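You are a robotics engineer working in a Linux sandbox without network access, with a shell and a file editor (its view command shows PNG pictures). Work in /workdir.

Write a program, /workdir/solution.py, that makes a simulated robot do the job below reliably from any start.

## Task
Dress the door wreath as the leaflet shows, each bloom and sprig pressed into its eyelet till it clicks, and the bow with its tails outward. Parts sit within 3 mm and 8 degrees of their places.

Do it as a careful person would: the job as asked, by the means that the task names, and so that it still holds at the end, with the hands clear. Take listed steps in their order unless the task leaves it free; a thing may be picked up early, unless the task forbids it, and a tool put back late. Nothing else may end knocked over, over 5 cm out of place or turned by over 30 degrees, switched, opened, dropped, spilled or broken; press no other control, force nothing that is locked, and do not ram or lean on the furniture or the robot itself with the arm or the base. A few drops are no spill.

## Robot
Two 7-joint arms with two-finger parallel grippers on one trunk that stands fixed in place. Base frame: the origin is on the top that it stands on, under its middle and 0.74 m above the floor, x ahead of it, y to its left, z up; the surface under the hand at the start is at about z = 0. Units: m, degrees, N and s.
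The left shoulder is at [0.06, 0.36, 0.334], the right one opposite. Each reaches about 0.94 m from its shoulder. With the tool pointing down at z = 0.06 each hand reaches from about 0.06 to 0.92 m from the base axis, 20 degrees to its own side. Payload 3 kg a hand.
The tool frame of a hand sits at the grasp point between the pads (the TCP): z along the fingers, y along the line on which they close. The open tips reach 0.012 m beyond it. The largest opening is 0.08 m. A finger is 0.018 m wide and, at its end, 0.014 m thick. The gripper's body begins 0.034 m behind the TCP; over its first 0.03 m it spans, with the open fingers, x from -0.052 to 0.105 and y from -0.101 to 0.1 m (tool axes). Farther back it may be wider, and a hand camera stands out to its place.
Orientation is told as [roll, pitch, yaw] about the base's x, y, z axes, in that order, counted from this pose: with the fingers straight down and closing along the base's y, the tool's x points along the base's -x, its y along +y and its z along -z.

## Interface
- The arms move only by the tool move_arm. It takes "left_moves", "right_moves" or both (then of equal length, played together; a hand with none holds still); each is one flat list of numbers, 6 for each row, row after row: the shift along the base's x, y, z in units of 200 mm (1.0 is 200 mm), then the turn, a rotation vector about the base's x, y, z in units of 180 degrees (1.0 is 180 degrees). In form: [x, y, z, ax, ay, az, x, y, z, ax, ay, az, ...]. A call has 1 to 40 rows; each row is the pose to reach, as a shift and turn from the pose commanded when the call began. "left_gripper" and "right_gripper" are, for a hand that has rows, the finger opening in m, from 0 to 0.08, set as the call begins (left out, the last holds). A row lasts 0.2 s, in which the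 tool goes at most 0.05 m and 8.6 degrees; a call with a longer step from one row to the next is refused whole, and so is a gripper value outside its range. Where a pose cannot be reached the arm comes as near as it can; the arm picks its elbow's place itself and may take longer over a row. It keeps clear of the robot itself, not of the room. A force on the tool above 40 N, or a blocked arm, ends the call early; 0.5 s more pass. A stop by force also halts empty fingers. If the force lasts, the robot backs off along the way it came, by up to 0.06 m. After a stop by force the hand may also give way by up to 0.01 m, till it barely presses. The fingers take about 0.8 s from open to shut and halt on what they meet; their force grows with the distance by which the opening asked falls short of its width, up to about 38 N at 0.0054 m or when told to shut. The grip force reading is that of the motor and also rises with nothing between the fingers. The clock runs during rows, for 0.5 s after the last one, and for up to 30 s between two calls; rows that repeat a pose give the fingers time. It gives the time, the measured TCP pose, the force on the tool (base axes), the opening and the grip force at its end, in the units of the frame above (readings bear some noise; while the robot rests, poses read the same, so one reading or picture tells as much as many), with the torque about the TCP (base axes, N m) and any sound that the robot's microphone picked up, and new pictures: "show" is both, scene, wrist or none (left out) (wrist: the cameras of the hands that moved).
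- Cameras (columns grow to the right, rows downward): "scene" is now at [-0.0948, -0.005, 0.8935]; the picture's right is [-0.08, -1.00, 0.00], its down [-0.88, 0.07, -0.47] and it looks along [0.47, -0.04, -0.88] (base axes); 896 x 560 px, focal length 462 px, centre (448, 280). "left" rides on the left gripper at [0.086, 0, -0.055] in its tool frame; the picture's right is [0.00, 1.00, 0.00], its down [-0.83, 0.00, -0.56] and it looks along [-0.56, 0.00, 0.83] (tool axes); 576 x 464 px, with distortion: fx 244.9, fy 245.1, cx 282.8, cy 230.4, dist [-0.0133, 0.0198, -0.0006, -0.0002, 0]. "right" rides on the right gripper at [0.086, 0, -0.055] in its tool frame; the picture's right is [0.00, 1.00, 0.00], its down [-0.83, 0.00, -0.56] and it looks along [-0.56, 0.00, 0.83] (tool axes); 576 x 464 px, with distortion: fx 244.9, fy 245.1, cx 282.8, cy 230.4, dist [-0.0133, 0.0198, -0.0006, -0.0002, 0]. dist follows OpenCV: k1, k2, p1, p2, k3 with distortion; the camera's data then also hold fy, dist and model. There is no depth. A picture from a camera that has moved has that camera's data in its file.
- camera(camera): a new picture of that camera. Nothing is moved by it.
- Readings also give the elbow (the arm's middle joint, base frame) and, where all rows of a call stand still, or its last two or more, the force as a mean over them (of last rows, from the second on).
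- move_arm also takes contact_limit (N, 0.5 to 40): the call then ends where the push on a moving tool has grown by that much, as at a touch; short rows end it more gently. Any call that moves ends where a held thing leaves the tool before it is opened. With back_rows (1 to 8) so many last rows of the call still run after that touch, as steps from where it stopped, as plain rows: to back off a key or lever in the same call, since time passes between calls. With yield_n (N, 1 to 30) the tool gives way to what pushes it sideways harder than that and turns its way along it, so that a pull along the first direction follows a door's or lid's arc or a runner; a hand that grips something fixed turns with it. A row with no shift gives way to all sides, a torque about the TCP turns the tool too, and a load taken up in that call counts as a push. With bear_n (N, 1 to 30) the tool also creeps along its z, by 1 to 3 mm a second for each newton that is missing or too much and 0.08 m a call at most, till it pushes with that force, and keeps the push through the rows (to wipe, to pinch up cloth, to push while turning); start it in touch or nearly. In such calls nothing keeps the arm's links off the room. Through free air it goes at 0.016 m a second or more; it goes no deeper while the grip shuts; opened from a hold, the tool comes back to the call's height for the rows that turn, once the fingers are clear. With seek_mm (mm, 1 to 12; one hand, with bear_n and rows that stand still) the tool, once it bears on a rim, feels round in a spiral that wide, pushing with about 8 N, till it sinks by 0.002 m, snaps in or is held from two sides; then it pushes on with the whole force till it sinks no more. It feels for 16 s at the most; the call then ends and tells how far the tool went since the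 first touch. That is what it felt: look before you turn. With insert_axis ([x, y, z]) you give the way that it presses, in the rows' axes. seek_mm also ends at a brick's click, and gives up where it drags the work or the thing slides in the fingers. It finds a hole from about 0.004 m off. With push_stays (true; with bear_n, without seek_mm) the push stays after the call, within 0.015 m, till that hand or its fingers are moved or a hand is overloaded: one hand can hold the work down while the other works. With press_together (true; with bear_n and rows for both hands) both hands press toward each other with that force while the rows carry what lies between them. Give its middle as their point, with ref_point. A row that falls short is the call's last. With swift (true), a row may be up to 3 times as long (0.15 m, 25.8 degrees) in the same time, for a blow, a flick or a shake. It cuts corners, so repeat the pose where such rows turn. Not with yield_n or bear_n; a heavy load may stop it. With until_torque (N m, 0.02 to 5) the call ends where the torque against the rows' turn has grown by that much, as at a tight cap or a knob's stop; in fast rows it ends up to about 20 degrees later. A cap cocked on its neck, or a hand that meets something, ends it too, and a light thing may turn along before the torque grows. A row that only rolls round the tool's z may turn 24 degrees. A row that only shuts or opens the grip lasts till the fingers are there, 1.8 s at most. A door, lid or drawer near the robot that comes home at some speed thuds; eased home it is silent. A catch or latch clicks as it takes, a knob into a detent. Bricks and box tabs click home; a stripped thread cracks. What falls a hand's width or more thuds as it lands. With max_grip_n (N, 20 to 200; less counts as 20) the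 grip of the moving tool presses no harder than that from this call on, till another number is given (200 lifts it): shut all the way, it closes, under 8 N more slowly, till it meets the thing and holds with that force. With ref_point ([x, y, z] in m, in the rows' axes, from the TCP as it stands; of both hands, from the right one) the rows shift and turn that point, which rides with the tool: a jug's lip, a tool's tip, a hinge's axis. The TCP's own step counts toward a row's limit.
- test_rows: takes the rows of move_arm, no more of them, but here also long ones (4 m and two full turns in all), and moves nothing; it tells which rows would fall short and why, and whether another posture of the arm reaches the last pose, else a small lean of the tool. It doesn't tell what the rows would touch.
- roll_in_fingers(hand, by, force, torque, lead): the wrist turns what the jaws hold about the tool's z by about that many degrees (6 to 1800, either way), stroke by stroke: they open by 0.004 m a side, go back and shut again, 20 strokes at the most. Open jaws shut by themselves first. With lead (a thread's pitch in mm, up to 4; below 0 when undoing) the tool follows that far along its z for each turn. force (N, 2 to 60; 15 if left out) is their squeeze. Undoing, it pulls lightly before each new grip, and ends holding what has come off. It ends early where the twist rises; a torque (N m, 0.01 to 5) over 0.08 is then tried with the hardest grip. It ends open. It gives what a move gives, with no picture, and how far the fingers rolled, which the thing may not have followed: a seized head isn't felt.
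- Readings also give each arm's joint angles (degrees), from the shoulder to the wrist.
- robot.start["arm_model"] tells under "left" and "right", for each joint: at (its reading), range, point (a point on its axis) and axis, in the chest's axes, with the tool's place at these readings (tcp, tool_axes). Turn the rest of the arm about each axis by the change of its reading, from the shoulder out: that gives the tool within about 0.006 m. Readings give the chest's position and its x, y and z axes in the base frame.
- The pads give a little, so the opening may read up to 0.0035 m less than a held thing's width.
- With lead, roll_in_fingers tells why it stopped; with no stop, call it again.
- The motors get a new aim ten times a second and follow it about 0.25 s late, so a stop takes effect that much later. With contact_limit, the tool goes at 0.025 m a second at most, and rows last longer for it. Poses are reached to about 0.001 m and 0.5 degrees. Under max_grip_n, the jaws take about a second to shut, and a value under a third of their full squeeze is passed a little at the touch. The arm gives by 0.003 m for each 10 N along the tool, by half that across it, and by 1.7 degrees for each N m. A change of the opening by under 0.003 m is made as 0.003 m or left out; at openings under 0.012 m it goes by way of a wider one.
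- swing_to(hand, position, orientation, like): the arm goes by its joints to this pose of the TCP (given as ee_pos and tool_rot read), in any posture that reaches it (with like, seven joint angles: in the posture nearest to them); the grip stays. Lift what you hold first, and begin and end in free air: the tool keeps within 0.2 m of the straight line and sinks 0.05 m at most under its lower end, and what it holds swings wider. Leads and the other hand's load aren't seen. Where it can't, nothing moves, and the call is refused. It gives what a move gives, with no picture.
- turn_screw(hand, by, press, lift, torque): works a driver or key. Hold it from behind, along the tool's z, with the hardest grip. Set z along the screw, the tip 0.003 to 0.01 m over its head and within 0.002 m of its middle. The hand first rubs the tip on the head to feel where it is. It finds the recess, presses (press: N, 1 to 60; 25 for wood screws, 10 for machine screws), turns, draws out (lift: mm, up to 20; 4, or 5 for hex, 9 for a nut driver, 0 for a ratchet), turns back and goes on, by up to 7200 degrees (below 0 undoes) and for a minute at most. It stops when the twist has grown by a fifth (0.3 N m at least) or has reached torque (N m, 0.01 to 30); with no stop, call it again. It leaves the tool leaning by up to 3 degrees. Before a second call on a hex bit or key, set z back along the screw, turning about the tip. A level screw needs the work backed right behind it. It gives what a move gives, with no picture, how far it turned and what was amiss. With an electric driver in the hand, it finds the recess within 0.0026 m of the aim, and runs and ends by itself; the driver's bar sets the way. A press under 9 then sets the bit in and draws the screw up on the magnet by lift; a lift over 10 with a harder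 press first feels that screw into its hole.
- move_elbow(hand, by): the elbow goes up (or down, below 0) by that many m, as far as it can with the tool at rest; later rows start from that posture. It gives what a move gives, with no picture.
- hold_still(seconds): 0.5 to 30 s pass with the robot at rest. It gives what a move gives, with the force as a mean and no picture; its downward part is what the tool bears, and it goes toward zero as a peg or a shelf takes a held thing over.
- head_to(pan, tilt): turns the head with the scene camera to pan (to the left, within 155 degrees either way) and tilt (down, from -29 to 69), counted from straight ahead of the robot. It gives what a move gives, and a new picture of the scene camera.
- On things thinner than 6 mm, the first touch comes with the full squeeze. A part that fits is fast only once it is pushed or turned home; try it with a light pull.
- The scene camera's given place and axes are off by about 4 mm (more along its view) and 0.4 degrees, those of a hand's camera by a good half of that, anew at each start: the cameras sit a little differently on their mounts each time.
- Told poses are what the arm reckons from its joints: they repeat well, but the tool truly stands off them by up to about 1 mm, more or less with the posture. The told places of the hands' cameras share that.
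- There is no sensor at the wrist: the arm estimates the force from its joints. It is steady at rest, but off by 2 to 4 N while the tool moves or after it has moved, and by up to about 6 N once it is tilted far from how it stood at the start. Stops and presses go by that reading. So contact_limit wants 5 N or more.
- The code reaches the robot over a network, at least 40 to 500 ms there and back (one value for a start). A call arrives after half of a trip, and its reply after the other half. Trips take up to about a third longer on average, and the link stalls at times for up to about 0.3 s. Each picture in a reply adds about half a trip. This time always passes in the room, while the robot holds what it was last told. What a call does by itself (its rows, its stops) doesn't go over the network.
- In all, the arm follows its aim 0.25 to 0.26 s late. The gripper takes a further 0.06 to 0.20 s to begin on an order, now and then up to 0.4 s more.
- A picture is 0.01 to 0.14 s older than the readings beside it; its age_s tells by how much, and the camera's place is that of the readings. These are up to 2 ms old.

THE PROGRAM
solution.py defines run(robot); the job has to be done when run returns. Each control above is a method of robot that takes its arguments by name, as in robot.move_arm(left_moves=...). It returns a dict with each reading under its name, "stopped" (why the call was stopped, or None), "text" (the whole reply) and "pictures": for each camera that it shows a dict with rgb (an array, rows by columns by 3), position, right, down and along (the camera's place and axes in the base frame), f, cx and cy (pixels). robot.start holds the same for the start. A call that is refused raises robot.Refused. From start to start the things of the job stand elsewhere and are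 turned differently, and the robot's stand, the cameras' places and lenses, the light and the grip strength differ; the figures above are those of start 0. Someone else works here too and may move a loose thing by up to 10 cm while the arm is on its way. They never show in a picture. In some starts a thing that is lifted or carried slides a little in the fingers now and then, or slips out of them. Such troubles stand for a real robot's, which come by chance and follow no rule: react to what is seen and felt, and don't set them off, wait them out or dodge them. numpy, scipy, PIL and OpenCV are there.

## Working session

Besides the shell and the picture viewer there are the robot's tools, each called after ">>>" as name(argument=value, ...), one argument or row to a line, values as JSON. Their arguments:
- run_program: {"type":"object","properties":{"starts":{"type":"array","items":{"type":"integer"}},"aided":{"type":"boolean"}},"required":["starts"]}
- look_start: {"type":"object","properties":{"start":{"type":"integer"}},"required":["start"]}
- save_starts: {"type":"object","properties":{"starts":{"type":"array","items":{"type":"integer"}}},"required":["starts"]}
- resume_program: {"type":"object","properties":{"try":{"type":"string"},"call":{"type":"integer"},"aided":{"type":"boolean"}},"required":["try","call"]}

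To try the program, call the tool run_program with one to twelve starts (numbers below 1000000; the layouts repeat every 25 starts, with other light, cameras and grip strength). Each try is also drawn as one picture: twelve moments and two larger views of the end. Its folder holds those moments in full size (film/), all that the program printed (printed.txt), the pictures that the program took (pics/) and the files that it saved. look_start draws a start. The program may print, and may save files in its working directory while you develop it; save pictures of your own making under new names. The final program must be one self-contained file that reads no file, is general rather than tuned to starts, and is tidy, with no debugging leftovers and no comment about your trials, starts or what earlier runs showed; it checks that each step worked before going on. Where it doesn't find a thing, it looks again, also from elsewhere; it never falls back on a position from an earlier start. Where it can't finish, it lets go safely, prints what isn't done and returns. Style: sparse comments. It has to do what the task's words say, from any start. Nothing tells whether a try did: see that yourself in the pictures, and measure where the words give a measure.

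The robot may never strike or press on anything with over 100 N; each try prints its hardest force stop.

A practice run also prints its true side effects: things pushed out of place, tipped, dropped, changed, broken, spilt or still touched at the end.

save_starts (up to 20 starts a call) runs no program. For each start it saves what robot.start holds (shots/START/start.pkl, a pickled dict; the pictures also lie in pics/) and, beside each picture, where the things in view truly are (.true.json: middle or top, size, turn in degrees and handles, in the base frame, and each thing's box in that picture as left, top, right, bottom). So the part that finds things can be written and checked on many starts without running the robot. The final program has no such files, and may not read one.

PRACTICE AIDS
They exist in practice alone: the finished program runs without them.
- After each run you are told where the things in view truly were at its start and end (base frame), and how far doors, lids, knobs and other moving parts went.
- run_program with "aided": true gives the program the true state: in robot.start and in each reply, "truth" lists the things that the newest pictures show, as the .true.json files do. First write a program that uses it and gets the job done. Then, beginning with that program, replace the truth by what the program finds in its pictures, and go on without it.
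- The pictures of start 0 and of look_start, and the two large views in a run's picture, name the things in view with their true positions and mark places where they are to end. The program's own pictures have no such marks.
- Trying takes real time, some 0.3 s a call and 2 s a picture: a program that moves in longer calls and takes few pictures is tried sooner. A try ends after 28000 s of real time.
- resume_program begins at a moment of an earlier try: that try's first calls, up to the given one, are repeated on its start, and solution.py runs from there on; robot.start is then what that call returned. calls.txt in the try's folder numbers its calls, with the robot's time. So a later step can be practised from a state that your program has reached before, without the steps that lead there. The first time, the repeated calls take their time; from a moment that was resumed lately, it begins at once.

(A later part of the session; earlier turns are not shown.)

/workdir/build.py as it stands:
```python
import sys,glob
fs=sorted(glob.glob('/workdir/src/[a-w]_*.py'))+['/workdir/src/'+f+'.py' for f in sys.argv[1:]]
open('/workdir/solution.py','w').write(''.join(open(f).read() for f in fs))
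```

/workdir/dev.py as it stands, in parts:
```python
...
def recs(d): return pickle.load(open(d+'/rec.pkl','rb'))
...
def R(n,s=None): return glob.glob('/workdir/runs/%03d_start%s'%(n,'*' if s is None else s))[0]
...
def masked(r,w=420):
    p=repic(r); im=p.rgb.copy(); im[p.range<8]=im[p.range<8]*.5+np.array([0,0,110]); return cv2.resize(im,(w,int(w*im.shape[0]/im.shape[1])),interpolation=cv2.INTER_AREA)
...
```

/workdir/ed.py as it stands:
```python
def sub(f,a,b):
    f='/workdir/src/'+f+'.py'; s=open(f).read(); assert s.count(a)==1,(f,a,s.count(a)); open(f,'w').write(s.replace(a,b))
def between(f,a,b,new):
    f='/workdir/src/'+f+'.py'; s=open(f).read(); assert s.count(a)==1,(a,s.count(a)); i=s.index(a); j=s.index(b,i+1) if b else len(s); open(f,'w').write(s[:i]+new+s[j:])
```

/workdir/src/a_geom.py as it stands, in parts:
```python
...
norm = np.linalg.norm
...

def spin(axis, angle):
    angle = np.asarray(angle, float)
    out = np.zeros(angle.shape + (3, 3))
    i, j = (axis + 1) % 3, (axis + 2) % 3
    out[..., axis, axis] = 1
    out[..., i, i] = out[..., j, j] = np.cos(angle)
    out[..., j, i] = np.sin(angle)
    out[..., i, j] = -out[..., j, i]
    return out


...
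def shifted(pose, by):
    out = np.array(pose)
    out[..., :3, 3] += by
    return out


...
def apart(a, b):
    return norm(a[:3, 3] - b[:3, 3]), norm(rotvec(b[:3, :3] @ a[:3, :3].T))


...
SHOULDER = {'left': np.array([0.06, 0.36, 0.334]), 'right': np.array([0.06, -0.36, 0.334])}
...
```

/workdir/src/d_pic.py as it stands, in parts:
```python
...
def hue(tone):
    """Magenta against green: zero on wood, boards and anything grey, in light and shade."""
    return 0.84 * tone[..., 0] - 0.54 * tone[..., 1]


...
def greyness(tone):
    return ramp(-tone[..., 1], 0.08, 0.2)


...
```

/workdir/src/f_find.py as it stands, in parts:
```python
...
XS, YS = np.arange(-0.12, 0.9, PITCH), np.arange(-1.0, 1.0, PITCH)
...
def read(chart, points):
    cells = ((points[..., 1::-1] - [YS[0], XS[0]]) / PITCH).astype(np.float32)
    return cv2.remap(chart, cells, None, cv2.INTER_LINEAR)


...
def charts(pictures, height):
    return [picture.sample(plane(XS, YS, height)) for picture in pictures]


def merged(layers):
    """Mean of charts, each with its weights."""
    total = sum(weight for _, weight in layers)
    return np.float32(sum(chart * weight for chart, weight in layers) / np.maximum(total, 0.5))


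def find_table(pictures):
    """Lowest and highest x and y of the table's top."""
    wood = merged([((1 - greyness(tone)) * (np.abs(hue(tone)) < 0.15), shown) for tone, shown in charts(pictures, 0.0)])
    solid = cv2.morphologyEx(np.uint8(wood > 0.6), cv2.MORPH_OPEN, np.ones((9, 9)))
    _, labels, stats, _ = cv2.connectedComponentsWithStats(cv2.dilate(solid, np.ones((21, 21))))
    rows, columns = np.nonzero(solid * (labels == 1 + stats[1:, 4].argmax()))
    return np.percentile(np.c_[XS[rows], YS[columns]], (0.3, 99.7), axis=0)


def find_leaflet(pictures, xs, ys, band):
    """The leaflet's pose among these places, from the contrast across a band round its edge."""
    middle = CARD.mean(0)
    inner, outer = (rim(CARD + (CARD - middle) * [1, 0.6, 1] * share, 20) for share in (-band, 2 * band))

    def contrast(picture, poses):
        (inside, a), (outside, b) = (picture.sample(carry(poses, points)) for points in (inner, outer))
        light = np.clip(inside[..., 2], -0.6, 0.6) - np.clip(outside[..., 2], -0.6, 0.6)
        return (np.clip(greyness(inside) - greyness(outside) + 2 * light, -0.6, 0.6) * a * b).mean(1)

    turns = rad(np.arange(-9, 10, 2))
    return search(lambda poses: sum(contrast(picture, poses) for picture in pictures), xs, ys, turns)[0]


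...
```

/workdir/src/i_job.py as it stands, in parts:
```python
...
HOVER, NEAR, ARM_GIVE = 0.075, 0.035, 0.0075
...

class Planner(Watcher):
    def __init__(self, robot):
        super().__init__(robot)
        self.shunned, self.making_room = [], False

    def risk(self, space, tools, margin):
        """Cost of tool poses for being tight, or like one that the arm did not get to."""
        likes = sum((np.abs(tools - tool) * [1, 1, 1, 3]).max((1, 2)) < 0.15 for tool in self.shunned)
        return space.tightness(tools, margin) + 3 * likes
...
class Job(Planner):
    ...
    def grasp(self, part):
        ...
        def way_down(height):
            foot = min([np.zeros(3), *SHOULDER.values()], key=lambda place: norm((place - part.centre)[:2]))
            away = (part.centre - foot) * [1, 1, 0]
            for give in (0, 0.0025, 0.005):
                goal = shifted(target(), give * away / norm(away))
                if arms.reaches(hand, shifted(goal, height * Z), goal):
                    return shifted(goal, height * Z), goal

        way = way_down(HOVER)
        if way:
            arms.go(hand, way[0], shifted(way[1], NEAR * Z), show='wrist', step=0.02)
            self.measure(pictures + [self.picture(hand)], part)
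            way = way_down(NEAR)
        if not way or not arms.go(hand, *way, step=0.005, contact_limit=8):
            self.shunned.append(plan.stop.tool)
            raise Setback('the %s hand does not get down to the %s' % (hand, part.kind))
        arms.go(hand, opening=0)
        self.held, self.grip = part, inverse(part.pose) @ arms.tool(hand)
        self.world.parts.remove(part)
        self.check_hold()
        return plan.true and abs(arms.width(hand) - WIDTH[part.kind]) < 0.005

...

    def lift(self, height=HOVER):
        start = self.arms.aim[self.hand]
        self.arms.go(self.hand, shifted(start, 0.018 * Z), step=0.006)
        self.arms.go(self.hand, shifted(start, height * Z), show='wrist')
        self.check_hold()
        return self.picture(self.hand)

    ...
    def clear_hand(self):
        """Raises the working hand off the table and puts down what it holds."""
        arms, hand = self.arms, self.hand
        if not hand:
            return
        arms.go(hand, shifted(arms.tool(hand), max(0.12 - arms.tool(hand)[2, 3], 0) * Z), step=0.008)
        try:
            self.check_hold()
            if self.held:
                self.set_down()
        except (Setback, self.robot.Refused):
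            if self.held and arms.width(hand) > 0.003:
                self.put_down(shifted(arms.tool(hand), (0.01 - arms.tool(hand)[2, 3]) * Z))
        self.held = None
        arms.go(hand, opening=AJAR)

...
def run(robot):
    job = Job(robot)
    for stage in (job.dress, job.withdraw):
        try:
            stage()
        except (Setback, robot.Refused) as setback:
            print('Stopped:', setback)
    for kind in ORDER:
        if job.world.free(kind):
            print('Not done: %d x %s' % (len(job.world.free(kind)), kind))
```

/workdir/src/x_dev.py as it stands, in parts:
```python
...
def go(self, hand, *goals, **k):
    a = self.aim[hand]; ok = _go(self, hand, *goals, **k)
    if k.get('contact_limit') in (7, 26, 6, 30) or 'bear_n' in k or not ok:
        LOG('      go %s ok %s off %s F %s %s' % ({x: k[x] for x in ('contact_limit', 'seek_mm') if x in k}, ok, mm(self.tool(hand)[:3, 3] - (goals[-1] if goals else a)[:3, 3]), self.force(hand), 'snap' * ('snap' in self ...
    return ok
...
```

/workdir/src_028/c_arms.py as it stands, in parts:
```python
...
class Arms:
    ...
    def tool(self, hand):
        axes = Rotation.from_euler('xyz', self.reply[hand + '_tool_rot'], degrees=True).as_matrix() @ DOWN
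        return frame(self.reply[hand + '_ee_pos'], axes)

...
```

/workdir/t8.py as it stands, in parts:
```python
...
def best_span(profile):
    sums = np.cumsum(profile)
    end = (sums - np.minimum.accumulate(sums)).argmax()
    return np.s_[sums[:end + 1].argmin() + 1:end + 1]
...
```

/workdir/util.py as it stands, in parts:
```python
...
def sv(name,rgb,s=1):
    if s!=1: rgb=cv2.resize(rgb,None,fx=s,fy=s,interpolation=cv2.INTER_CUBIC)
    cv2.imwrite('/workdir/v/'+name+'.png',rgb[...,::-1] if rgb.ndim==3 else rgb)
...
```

```bash
cd /workdir; cat > e5.py <<'E'
from ed import *
between('f_find','def find_table(pictures):','def find_leaflet','''def best_span(values):
    """The slice with the largest sum."""
    sums = np.cumsum(np.r_[0, values])
    end = (sums - np.minimum.accumulate(sums)).argmax()
    return slice(sums[:end + 1].argmin(), end)


def find_table(pictures):
    """Lowest and highest x and y of the table's top: the rectangle that holds most wood and little else."""
    wood = merged([((1 - greyness(tone)) * (np.abs(hue(tone)) < 0.15) - 0.4, shown)
                   for tone, shown in charts(pictures, 0.0)]) - 0.002
    rows = (XS > 0) & (XS < 0.5)
    for _ in range(2):
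        columns = best_span(wood[rows].sum(0))
        rows = best_span(wood[:, columns].sum(1))
    return np.c_[XS[rows][[2, -3]], YS[columns][[2, -3]]]


''')
sub('a_geom','''def spin(axis''','''# A picture or a fit that yields nothing usable counts as a setback too.
FAULTS = (Setback, ValueError, IndexError, cv2.error)


def spin(axis''')
import re
f='/workdir/src/i_job.py'; s=open(f).read()
s=s.replace('(Setback, self.robot.Refused)','(*FAULTS, self.robot.Refused)').replace('(Setback, robot.Refused)','(*FAULTS, robot.Refused)'); open(f,'w').write(s)
E
python e5.py; python build.py x_dev; X="zzz" ./K 29 74 318 332; echo ----; ./K 29 61 415 452; echo ----; ./K 29 93 140 175
```

```text
 #319 REFUSED swing_to it found no way there; nothing moved [-23. -4. -17. 171. 10. 65. 11.]
 #321 REFUSED swing_to it found no way there; nothing moved [-23. -4. -17. 171. 10. 65. 11.]
#324 measure pompom tilt 0 /0 err [0.3 -0.3 -0.5] at [166 -407 25] fits [0.84 0.83] pic 95
#326 measure pompom tilt 1 /0 err [0.3 -0.3 -0.5] at [166 -407 25] fits [0.83 0.83 0.83] pic 96
 go {8} ok False off [0.3 -0.3 0.9] F [1.5 -2.2 -0.1] 
#328 fit_next: Setback the right hand does not get down to the pompom
 #329 ! move_arm ["right hand out of reach, approached as far as the arm can: row 1 (row 1: the arm would meet the robot's body; short by 0.007 m and 0.0 degrees)"]
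 go {} ok False off [0.1 0.1 -91.2] F [1.9 -1.5 -1.4] 
----
#415 feel tilt 2 /1 err [-0.5 -0.1 -0.9] turn 1.8 fit 0.63 w 36.6 pic 114
#415 check_ring n 2 seat 5 moved [-0.7 -0.4]
 go {7} ok True off [-0.1 0. 0.9] F [0.1 0.4 2.8] 
#417 enter True seat 5 depth 3.6 cost 2.0 slant 5
 go {26} ok True off [0.5 -0.9 5.8] F [-1.7 6.5 14.6] snap
#422 check_ring n 1 seat 5 moved [1. -0.2]
#422 press seat 5 pompom ==========
#429 fit_next: Setback the pink rose is not where it was seen
#441 check_ring n 3 seat 0 moved [0.4 -1.1]
#441 survey ring [314.9 -232.1] -177.5 pin[132 -662] n=4
#446 measure pink rose tilt 55 /55 err [0.3 -0.5 -1. ] at [132 -655 15] fits [0.89 0.88] pic 123
#446 plan_grip right lean -25 slant 30 cost 3.8
#448 measure pink rose tilt 54 /55 err [0.3 -0.4 -1.5] at [132 -655 15] fits [0.89 0.88 0.87] pic 124
#450 measure pink rose tilt 54 /55 err [0.3 -0.5 -1.6] at [132 -655 15] fits [0.89 0.88 0.87 0.88] pic 125
----
#144 measure red rose tilt 0 /0 err [0.7 0.6 -0.5] at [175 325 25] fits [0.95 0.92] pic 46
#144 plan_grip right ROUGH lean -28 slant 29 cost 6.9
#147 measure red rose tilt 0 /0 err [0.4 0.7 -0.5] at [175 325 25] fits [0.95 0.92 0.92] pic 47
 #148 ! test_rows ["right hand would fall short: row 6, 7, 8, 9, 10, 11, 12, 13, 14, 15, 16 (row 6: the arm would meet the robot's body; short by 0.004 m and 0.0 degree
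#150 measure: Setback the red rose is not where it was seen
#161 check_ring n 12 seat 0 moved [-0.3 0.3]
#161 survey ring [319.3 28.9] -175.3 red[154 232] pin[170 -276] pom[190 -200] n=12
#165 measure red rose tilt 56 /55 err [-0.2 0.8 -1.3] at [151 236 15] fits [0.93 0.88] pic 55
#165 plan_grip right lean -20 slant 37 cost 5.3
#168 measure red rose tilt 55 /55 err [-0.4 0.6 -1.7] at [151 235 14] fits [0.93 0.88 0.89] pic 56
#170 measure red rose tilt 55 /55 err [-0.3 0.4 -1.5] at [151 235 15] fits [0.92 0.88 0.89 0.89] pic 57
#175 feel tilt 54 /56 err [-0.1 0.5 -0.9] turn 1.6 fit 0.93 w 34.0 pic 58
```

```bash
cd /workdir; ./L 29 74 | awk '/#31[0-9] t[0-9]* plan_grip/,/#372 /' | cut -c1-330 | head -40; echo; ./L 28 49 | grep -A14 "pompom tilt 0 .*\[ 16. -40. " | tail -n +18 | cut -c1-220 | head -40
```

```text
#312 t557 plan_grip (4.9s) right ROUGH lean 52 slant 52 cost 8.5 q [-23  -3 -16 170  10  64  11]
   #315 REFUSED swing_to it found no way there; nothing moved [-23.  -4. -17. 171.  10.  65.  11.]
   #317 REFUSED swing_to it found no way there; nothing moved [-23.  -4. -17. 171.  10.  65.  11.]
   #319 REFUSED swing_to it found no way there; nothing moved [-23.  -4. -17. 171.  10.  65.  11.]
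   #321 REFUSED swing_to it found no way there; nothing moved [-23.  -4. -17. 171.  10.  65.  11.]
#324 t576 measure (0.4s) pompom tilt 0 /0 err [ 0.3 -0.3 -0.5] at [ 166 -407   25] fits [0.84 0.83] pic 95
#326 t578 measure (0.6s) pompom tilt 1 /0 err [ 0.3 -0.3 -0.5] at [ 166 -407   25] fits [0.83 0.83 0.83] pic 96
      go {'contact_limit': 8} ok False off [ 0.3 -0.3  0.9] F [ 1.5 -2.2 -0.1] 
#328 t582 fit_next: Setback the right hand does not get down to the pompom
   #329 ! move_arm ["right hand out of reach, approached as far as the arm can: row 1 (row 1: the arm would meet the robot's body; short by 0.007 m and 0.0 degrees)"]
      go {} ok False off [  0.1   0.1 -91.2] F [ 1.9 -1.5 -1.4] 
#338 t599 check_ring (0.0s) n 7 seat 0 moved [-0.   0.9]
#338 t599 survey (4.0s) ring [ 338.8 -187.5] 179.3 pin[ 188 -536] pom[ 166 -407] n=7
#338 t599 plan_grip (5.2s) right lean 0 slant 0 cost 3.1 q [ -38   -8    8  171    4   17 -184]
#340 t609 measure (0.0s) pompom tilt 0 /0 err [ 0.7 -0.2 -0.6] at [ 334 -522   30] fits [0.87] pic 102
#342 t610 measure (0.0s) pompom tilt 0 /0 err [ 0.6 -0.  -0.5] at [ 334 -522   31] fits [0.87 0.87] pic 103
#347 t617 feel (0.1s) tilt 0 /1 err [ 0.  -0.5  1.7] tip moved [-0.1 -0.5 -1.8] core [-0.  -0.6 -1.8] turn 0.2 fit 0.68 w 36.7 pic 104
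#350 t620 feel (0.0s) tilt 1 /1 err [-0.2  1.  -0.7] tip moved [-0.1 -0.6  2.1] core [ 0.  -0.4  2.1] turn 0.6 fit 0.72 w 36.7 pic 105
#350 t620 check_ring (0.0s) n 2 seat 13 moved [-0.   0.4]
#351 t621 feel (0.0s) tilt 0 /1 err [ 0.9  0.6 -1.2] tip moved [-0.2  0.6  1.1] core [0.  0.4 1.1] turn 0.7 fit 0.75 w 36.7 pic 106
#351 t621 check_ring (0.0s) n 0 seat 13 moved [0. 0.]
      go {'contact_limit': 7} ok True off [1.1 0.3 0.5] F [ 1.  -1.9  3.1] 
#353 t623 enter (0.2s) True seat 13 depth 4.0 cost 1.9 slant 0
      go {'contact_limit': 26} ok True off [0.  0.1 5.6] F [-4.3 -3.2 18.1] snap
#358 t629 check_ring (0.0s) n 4 seat 13 moved [1.  0.5]
#358 t629 press (0.1s) seat 13 pompom ==========
#358 t629 plan_grip (3.5s) right lean -0 slant 0 cost 2.9 q [ 59  11  -4 142   1  25  24]
#360 t640 measure (0.0s) pompom tilt 0 /0 err [-0.4 -0.4 -0.6] at [328  27  30] fits [0.87] pic 108
#362 t642 measure (0.0s) pompom tilt 0 /0 err [-0.3 -0.3 -0.6] at [328  27  30] fits [0.88 0.9 ] pic 109
#367 t648 feel (0.0s) tilt 1 /1 err [-0.1 -0.2 -0.8] tip moved [-0.  -0.2  0.1] core [-0.   0.   0.1] turn 0.5 fit 0.87 w 36.7 pic 110
#370 t653 feel (0.0s) tilt 2 /1 err [ 0.2 -0.8 -1.8] tip moved [-0.1 -0.4  1. ] core [0.  0.3 1. ] turn 1.5 fit 0.69 w 36.7 pic 111
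#370 t653 check_ring (0.0s) n 1 seat 14 moved [-0.8  0.2]
#371 t654 feel (0.0s) tilt 1 /1 err [ 0.7 -0.6 -0.8] tip moved [-0.2 -0.6 -0.8] core [ 0.  -0.4 -0.7] turn 0.6 fit 0.60 w 36.7 pic 112
#371 t654 check_ring (0.0s) n 1 seat 14 moved [ 0.8 -1.2]
      go {'contact_limit': 7} ok True off [0.2 0.2 1.2] F [ 0.2 -0.2  4.1] 
#373 t656 enter (0.3s) True seat 14 depth 3.4 cost 1.7 slant 1
      go {'contact_limit': 26} ok True off [0.2 0.  6.2] F [-6.2 -3.1 18.4] snap
#378 t663 check_ring (0.0s) n 1 seat 14 moved [0.  1.2]
#378 t663 press (0.1s) seat 14 pompom ==========
#380 t667 measure (0.2s) pompom tilt 0 /0 err [-0.6  0.1 -0.5] at [ 165 -406   25] fits [0.81] pic 114

#369 t604 plan_grip (1.3s) right ROUGH lean 56 slant 56 cost 9.6 q [-37  -3   6 168   4  71   0]
#371 t609 measure (0.5s) pompom tilt 0 /0 err [-0.   0.2 -0.5] at [ 166 -406   25] fits [0.84 0.85] pic 110
#373 t610 measure (0.6s) pompom tilt 0 /0 err [ 0.4  0.  -0.5] at [ 166 -407   25] fits [0.83 0.85 0.86] pic 111
#378 t618 feel (0.1s) tilt 9 /12 err [-0.7 -1.   1.2] tip moved [ 0.3 -4.8 -0.4] core [ 0.  -0.8 -0.2] turn 9.3 fit 0.87 w 31.2 pic 112
      go {'contact_limit': 6} ok False off [-0.3 -0.3  2.8] F [0.9 1.3 2.8] 
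#386 t632 set_down (1.5s) at [419.6  61.7  43.8] tilt 0
#390 t640 measure (0.4s) pompom tilt 0 /0 err [ 0.1 -0.7 -0.6] at [420  61  42] fits [0.87 0.88] pic 115
#390 t640 plan_grip (0.9s) right lean -10 slant 10 cost 1.2 q [  43   20    4  126   14   34 -102]
#392 t645 measure (0.6s) pompom tilt 0 /0 err [ 0.1 -0.6 -0.6] at [420  61  42] fits [0.88 0.88 0.88] pic 116
#394 t647 measure (0.9s) pompom tilt 0 /0 err [-0.  -0.6 -0.6] at [420  61  42] fits [0.88 0.88 0.88 0.86] pic 117
#399 t654 feel (0.1s) tilt 1 /1 err [ 0.3 -0.1  0.6] tip moved [-0.1  0.3 -1.4] core [-0.   0.1 -1.4] turn 0.7 fit 0.76 w 35.7 pic 118
#402 t659 feel (0.0s) tilt 2 /0 err [ 0.2 -0.6 -0.3] tip moved [-0.1  0.4  0.7] core [ 0.  -0.3  0.7] turn 1.5 fit 0.82 w 35.7 pic 119
#402 t659 check_ring (0.0s) n 3 seat 14 moved [-0.4 -0.4]
#403 t660 feel (0.0s) tilt 1 /1 err [-0.7  0.   0.8] tip moved [-0.2 -0.2 -0.2] core [ 0.   0.1 -0.2] turn 1.0 fit 0.62 w 35.7 pic 120
#403 t660 check_ring (0.0s) n 3 seat 14 moved [-0.   0.1]
      go {'contact_limit': 7} ok True off [0.4 0.3 1.8] F [-2.1  0.5  5.7] 
#405 t662 enter (0.2s) True seat 14 depth 2.7 cost 2.3 slant 10
```

```bash
cd /workdir; ./L 29 74 | awk '/#380 t[0-9]* measure/,/#420 /' | cut -c1-230 | head -30; sed -n 325,336p runs/029_start74/calls.txt; python - <<'E'
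from dev import *
rs=recs(R(29,74))
sv('a',np.hstack([masked(rs[i],480) for i in (95,96)]))
E
```

```text
#380 t667 measure (0.2s) pompom tilt 0 /0 err [-0.6  0.1 -0.5] at [ 165 -406   25] fits [0.81] pic 114
#380 t667 plan_grip (2.4s) right ROUGH lean 60 slant 60 cost 9.5 q [-52   1  10 166  10  72   1]
#382 t672 measure (0.4s) pompom tilt 0 /0 err [-0.5 -0.3 -0.4] at [ 165 -407   25] fits [0.8  0.85] pic 115
#384 t674 measure (0.5s) pompom tilt 0 /0 err [-0.4 -0.2 -0.4] at [ 165 -407   25] fits [0.81 0.85 0.88] pic 116
#389 t680 feel (0.1s) tilt 0 /1 err [ 0.3 -0.4 -0. ] tip moved [-0.  -1.3  0.8] core [ 0.  -1.   0.9] turn 0.8 fit 0.86 w 35.3 pic 117
      go {'contact_limit': 6} ok False off [-0.6 -0.6  1.9] F [ 2.1 -3.1 -0.7] 
#396 t693 set_down (1.1s) at [ 419.5 -414.6   42.9] tilt 2
#400 t701 measure (0.3s) pompom tilt 0 /0 err [-0.4  0.1 -0.6] at [ 419 -413   42] fits [0.89 0.85] pic 120
#400 t701 plan_grip (2.4s) right lean -10 slant 10 cost 2.4 q [ -17   -3    7  159   21   28 -126]
#402 t706 measure (0.5s) pompom tilt 0 /0 err [-0.4  0.1 -0.7] at [ 419 -413   42] fits [0.89 0.85 0.86] pic 121
#404 t708 measure (0.7s) pompom tilt 0 /0 err [-0.5  0.2 -0.7] at [ 419 -413   42] fits [0.89 0.85 0.85 0.82] pic 122
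#409 t715 feel (0.1s) tilt 1 /0 err [-0.4  0.1  0.1] tip moved [-0.2  0.5 -0.7] core [ 0.   0.1 -0.7] turn 1.1 fit 0.73 w 35.7 pic 123
   #411 REFUSED swing_to it found no way there; nothing moved [  43.   10.  -48.  154. -145.  -28.   26.]
#415 t723 feel (0.0s) tilt 0 /1 err [-0.3  0.7 -0.5] tip moved [-0.1 -0.1  0.5] core [ 0.  -0.2  0.4] turn 0.3 fit 0.64 w 35.7 pic 124
#415 t723 check_ring (0.0s) n 5 seat 5 moved [ 0.5 -1.6]
#416 t724 feel (0.0s) tilt 2 /1 err [ 0.2  0.1 -1.2] tip moved [-0.2 -0.6  0.9] core [0.  0.4 0.9] turn 2.4 fit 0.60 w 35.7 pic 125
#416 t724 check_ring (0.0s) n 2 seat 5 moved [-0.4  0.9]
      go {'contact_limit': 7} ok True off [0.2 0.3 0.9] F [0.6 0.2 3.6] 
#418 t727 enter (0.2s) True seat 5 depth 3.6 cost 3.1 slant 10
      go {'contact_limit': 26} ok True off [ 0.  -0.3  6. ] F [ 0.8 -1.  24.4] snap
#423 t733 check_ring (0.0s) n 4 seat 5 moved [ 0.3 -1.1]
#423 t733 press (0.1s) seat 5 pompom ==========
#429 t745 measure (0.4s) pink rose tilt 0 /0 err [ 0.3 -0.1 -0.5] at [ 189 -534   25] fits [0.96 0.94] pic 128
#429 t745 plan_grip (5.2s) right lean -10 slant 10 cost 2.8 q [-82  10  42 153 154 -29  -4]
#431 t756 measure (0.6s) pink rose tilt 0 /0 err [ 0.3 -0.2 -0.5] at [ 189 -534   25] fits [0.96 0.94 0.93] pic 129
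#433 t758 measure (0.7s) pink rose tilt 0 /0 err [ 0.2 -0.2 -0.5] at [ 189 -534   25] fits [0.95 0.94 0.93 0.91] pic 130
#438 t765 feel (0.0s) tilt 0 /0 err [ 0.3 -0.3  0.5] tip moved [-0.1  0.2  0. ] core [-0.   0.2  0. ] turn 0.1 fit 0.91 w 34.4 pic 131
#442 t773 feel (0.0s) tilt 1 /0 err [ 0.1  0.2 -0.1] tip moved [-0.   0.3  0.2] core [-0.   0.1  0.2] turn 0.5 fit 0.91 w 34.4 pic 132
#442 t773 check_ring (0.0s) n 2 seat 12 moved [-0.   1.2]
#443 t774 feel (0.1s) tilt 0 /1 err [ 0.   0.1 -0.2] tip moved [-0.1 -0.2 -0. ] core [-0.  0. -0.] turn 0.5 fit 0.92 w 34.4 pic 133
325 583.0 s move_arm
326 584.9 s swing_to
327 586.6 s swing_to
328 587.7 s head_to
329 588.5 s move_arm
330 591.7 s swing_to
331 592.5 s move_arm
332 598.1 s swing_to
333 598.8 s move_arm
334 607.8 s swing_to
335 608.8 s move_arm
336 609.1 s test_rows
```

View /workdir/v/a.png

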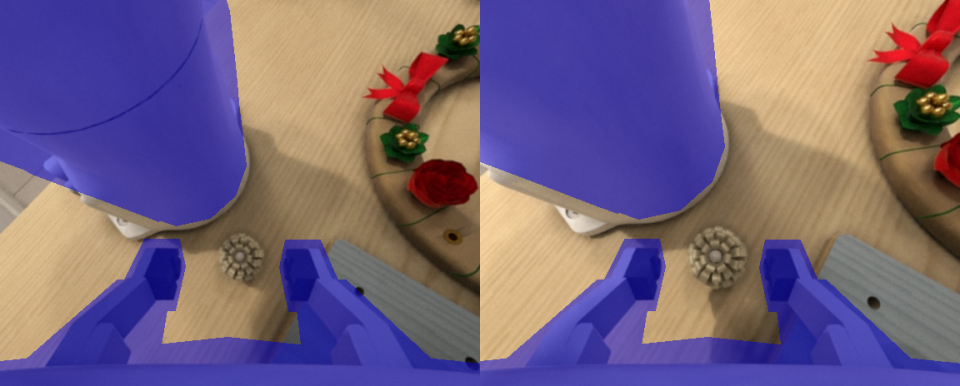

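```bash
cd /workdir; cat > e6.py <<'E'
from ed import *
sub('i_job','''class Planner(Watcher):''','''def outward(point):
    """The level direction away from the nearest foot of the robot."""
    away = min(((point - foot) * [1, 1, 0] for foot in (np.zeros(3), *SHOULDER.values())), key=norm)
    return away / norm(away)


class Planner(Watcher):''')
sub('i_job','''            foot = min([np.zeros(3), *SHOULDER.values()], key=lambda place: norm((place - part.centre)[:2]))
            away = (part.centre - foot) * [1, 1, 0]
''','')
sub('i_job','give * away / norm(away))','give * outward(part.centre))')
sub('i_job','''        if not way or not arms.go(hand, *way, step=0.005, contact_limit=8):
''','''        if way:
            arms.go(hand, *way, step=0.005, contact_limit=8)
        if not way or apart(arms.aim[hand], way[1])[0] > 0.002:
''')
sub('i_job','''    def lift(self, height=HOVER):
        start = self.arms.aim[self.hand]
        self.arms.go(self.hand, shifted(start, 0.018 * Z), step=0.006)
        self.arms.go(self.hand, shifted(start, height * Z), show='wrist')
''','''    def rise(self, goal, **options):
        """Raises the hand to a pose, or to one farther out where the robot's own body is in the way."""
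        for give in (0, 0.01, 0.025):
            if self.arms.go(self.hand, shifted(goal, give * outward(goal[:3, 3])), **options):
                break

    def lift(self, height=HOVER):
        start = self.arms.aim[self.hand]
        self.arms.go(self.hand, shifted(start, 0.018 * Z), step=0.006)
        self.rise(shifted(start, height * Z), show='wrist')
''')
sub('i_job','arms.go(hand, shifted(arms.tool(hand), max(0.12 - arms.tool(hand)[2, 3], 0) * Z), step=0.008)','self.rise(shifted(arms.tool(hand), max(0.12 - arms.tool(hand)[2, 3], 0) * Z), step=0.008)')
E
python e6.py; python build.py x_dev; python m.py 21 24 2>&1 | tail -5; sed -n '/def grasp/,/def loosen/p' src/i_job.py
```

```text
          ~~~^^^
  File "/workdir/off.py", line 8, in job
    L=log(glob.glob(f'/workdir/runs/01[67]_start{n}')[0]); T=list({tuple(t['centre']):t for _,o in L for t in o['truth']}.values())
          ~~~~~~~~~~~~~~~~~~~~~~~~~~~~~~~~~~~~~~~~~~~^^^
IndexError: list index out of range
    def grasp(self, part):
        """Shuts the fingers on a part; true if the grip is one that can press it home."""
        arms = self.arms
        plan, planned, pictures = self.approach(part)
        hand = plan.hand

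        def target():
            pose = part.pose
            if part.kind != 'bow':
                pose = frame(pose[:3, 3], rotation(np.cross(planned[:3, 2], pose[:3, 2])) @ planned[:3, :3])
            return pose @ plan.grip if plan.true else shifted(plan.stop.tool, part.centre - core(planned))

        def way_down(height):
            for give in (0, 0.0025, 0.005):
                goal = shifted(target(), give * outward(part.centre))
                if arms.reaches(hand, shifted(goal, height * Z), goal):
                    return shifted(goal, height * Z), goal

        way = way_down(HOVER)
        if way:
            arms.go(hand, way[0], shifted(way[1], NEAR * Z), show='wrist', step=0.02)
            self.measure(pictures + [self.picture(hand)], part)
            way = way_down(NEAR)
        if way:
            arms.go(hand, *way, step=0.005, contact_limit=8)
        if not way or apart(arms.aim[hand], way[1])[0] > 0.002:
            self.shunned.append(plan.stop.tool)
            raise Setback('the %s hand does not get down to the %s' % (hand, part.kind))
        arms.go(hand, opening=0)
        self.held, self.grip = part, inverse(part.pose) @ arms.tool(hand)
        self.world.parts.remove(part)
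        self.check_hold()
        return plan.true and abs(arms.width(hand) - WIDTH[part.kind]) < 0.005

    def check_hold(self):
        if self.held and self.arms.width(self.hand) < 0.003:
            kind, self.held = self.held.kind, None
            raise Setback('the %s is not in the fingers' % kind)

    def rise(self, goal, **options):
        """Raises the hand to a pose, or to one farther out where the robot's own body is in the way."""
        for give in (0, 0.01, 0.025):
            if self.arms.go(self.hand, shifted(goal, give * outward(goal[:3, 3])), **options):
                break

    def lift(self, height=HOVER):
        start = self.arms.aim[self.hand]
        self.arms.go(self.hand, shifted(start, 0.018 * Z), step=0.006)
        self.rise(shifted(start, height * Z), show='wrist')
        self.check_hold()
        return self.picture(self.hand)

    def loosen(self):
```

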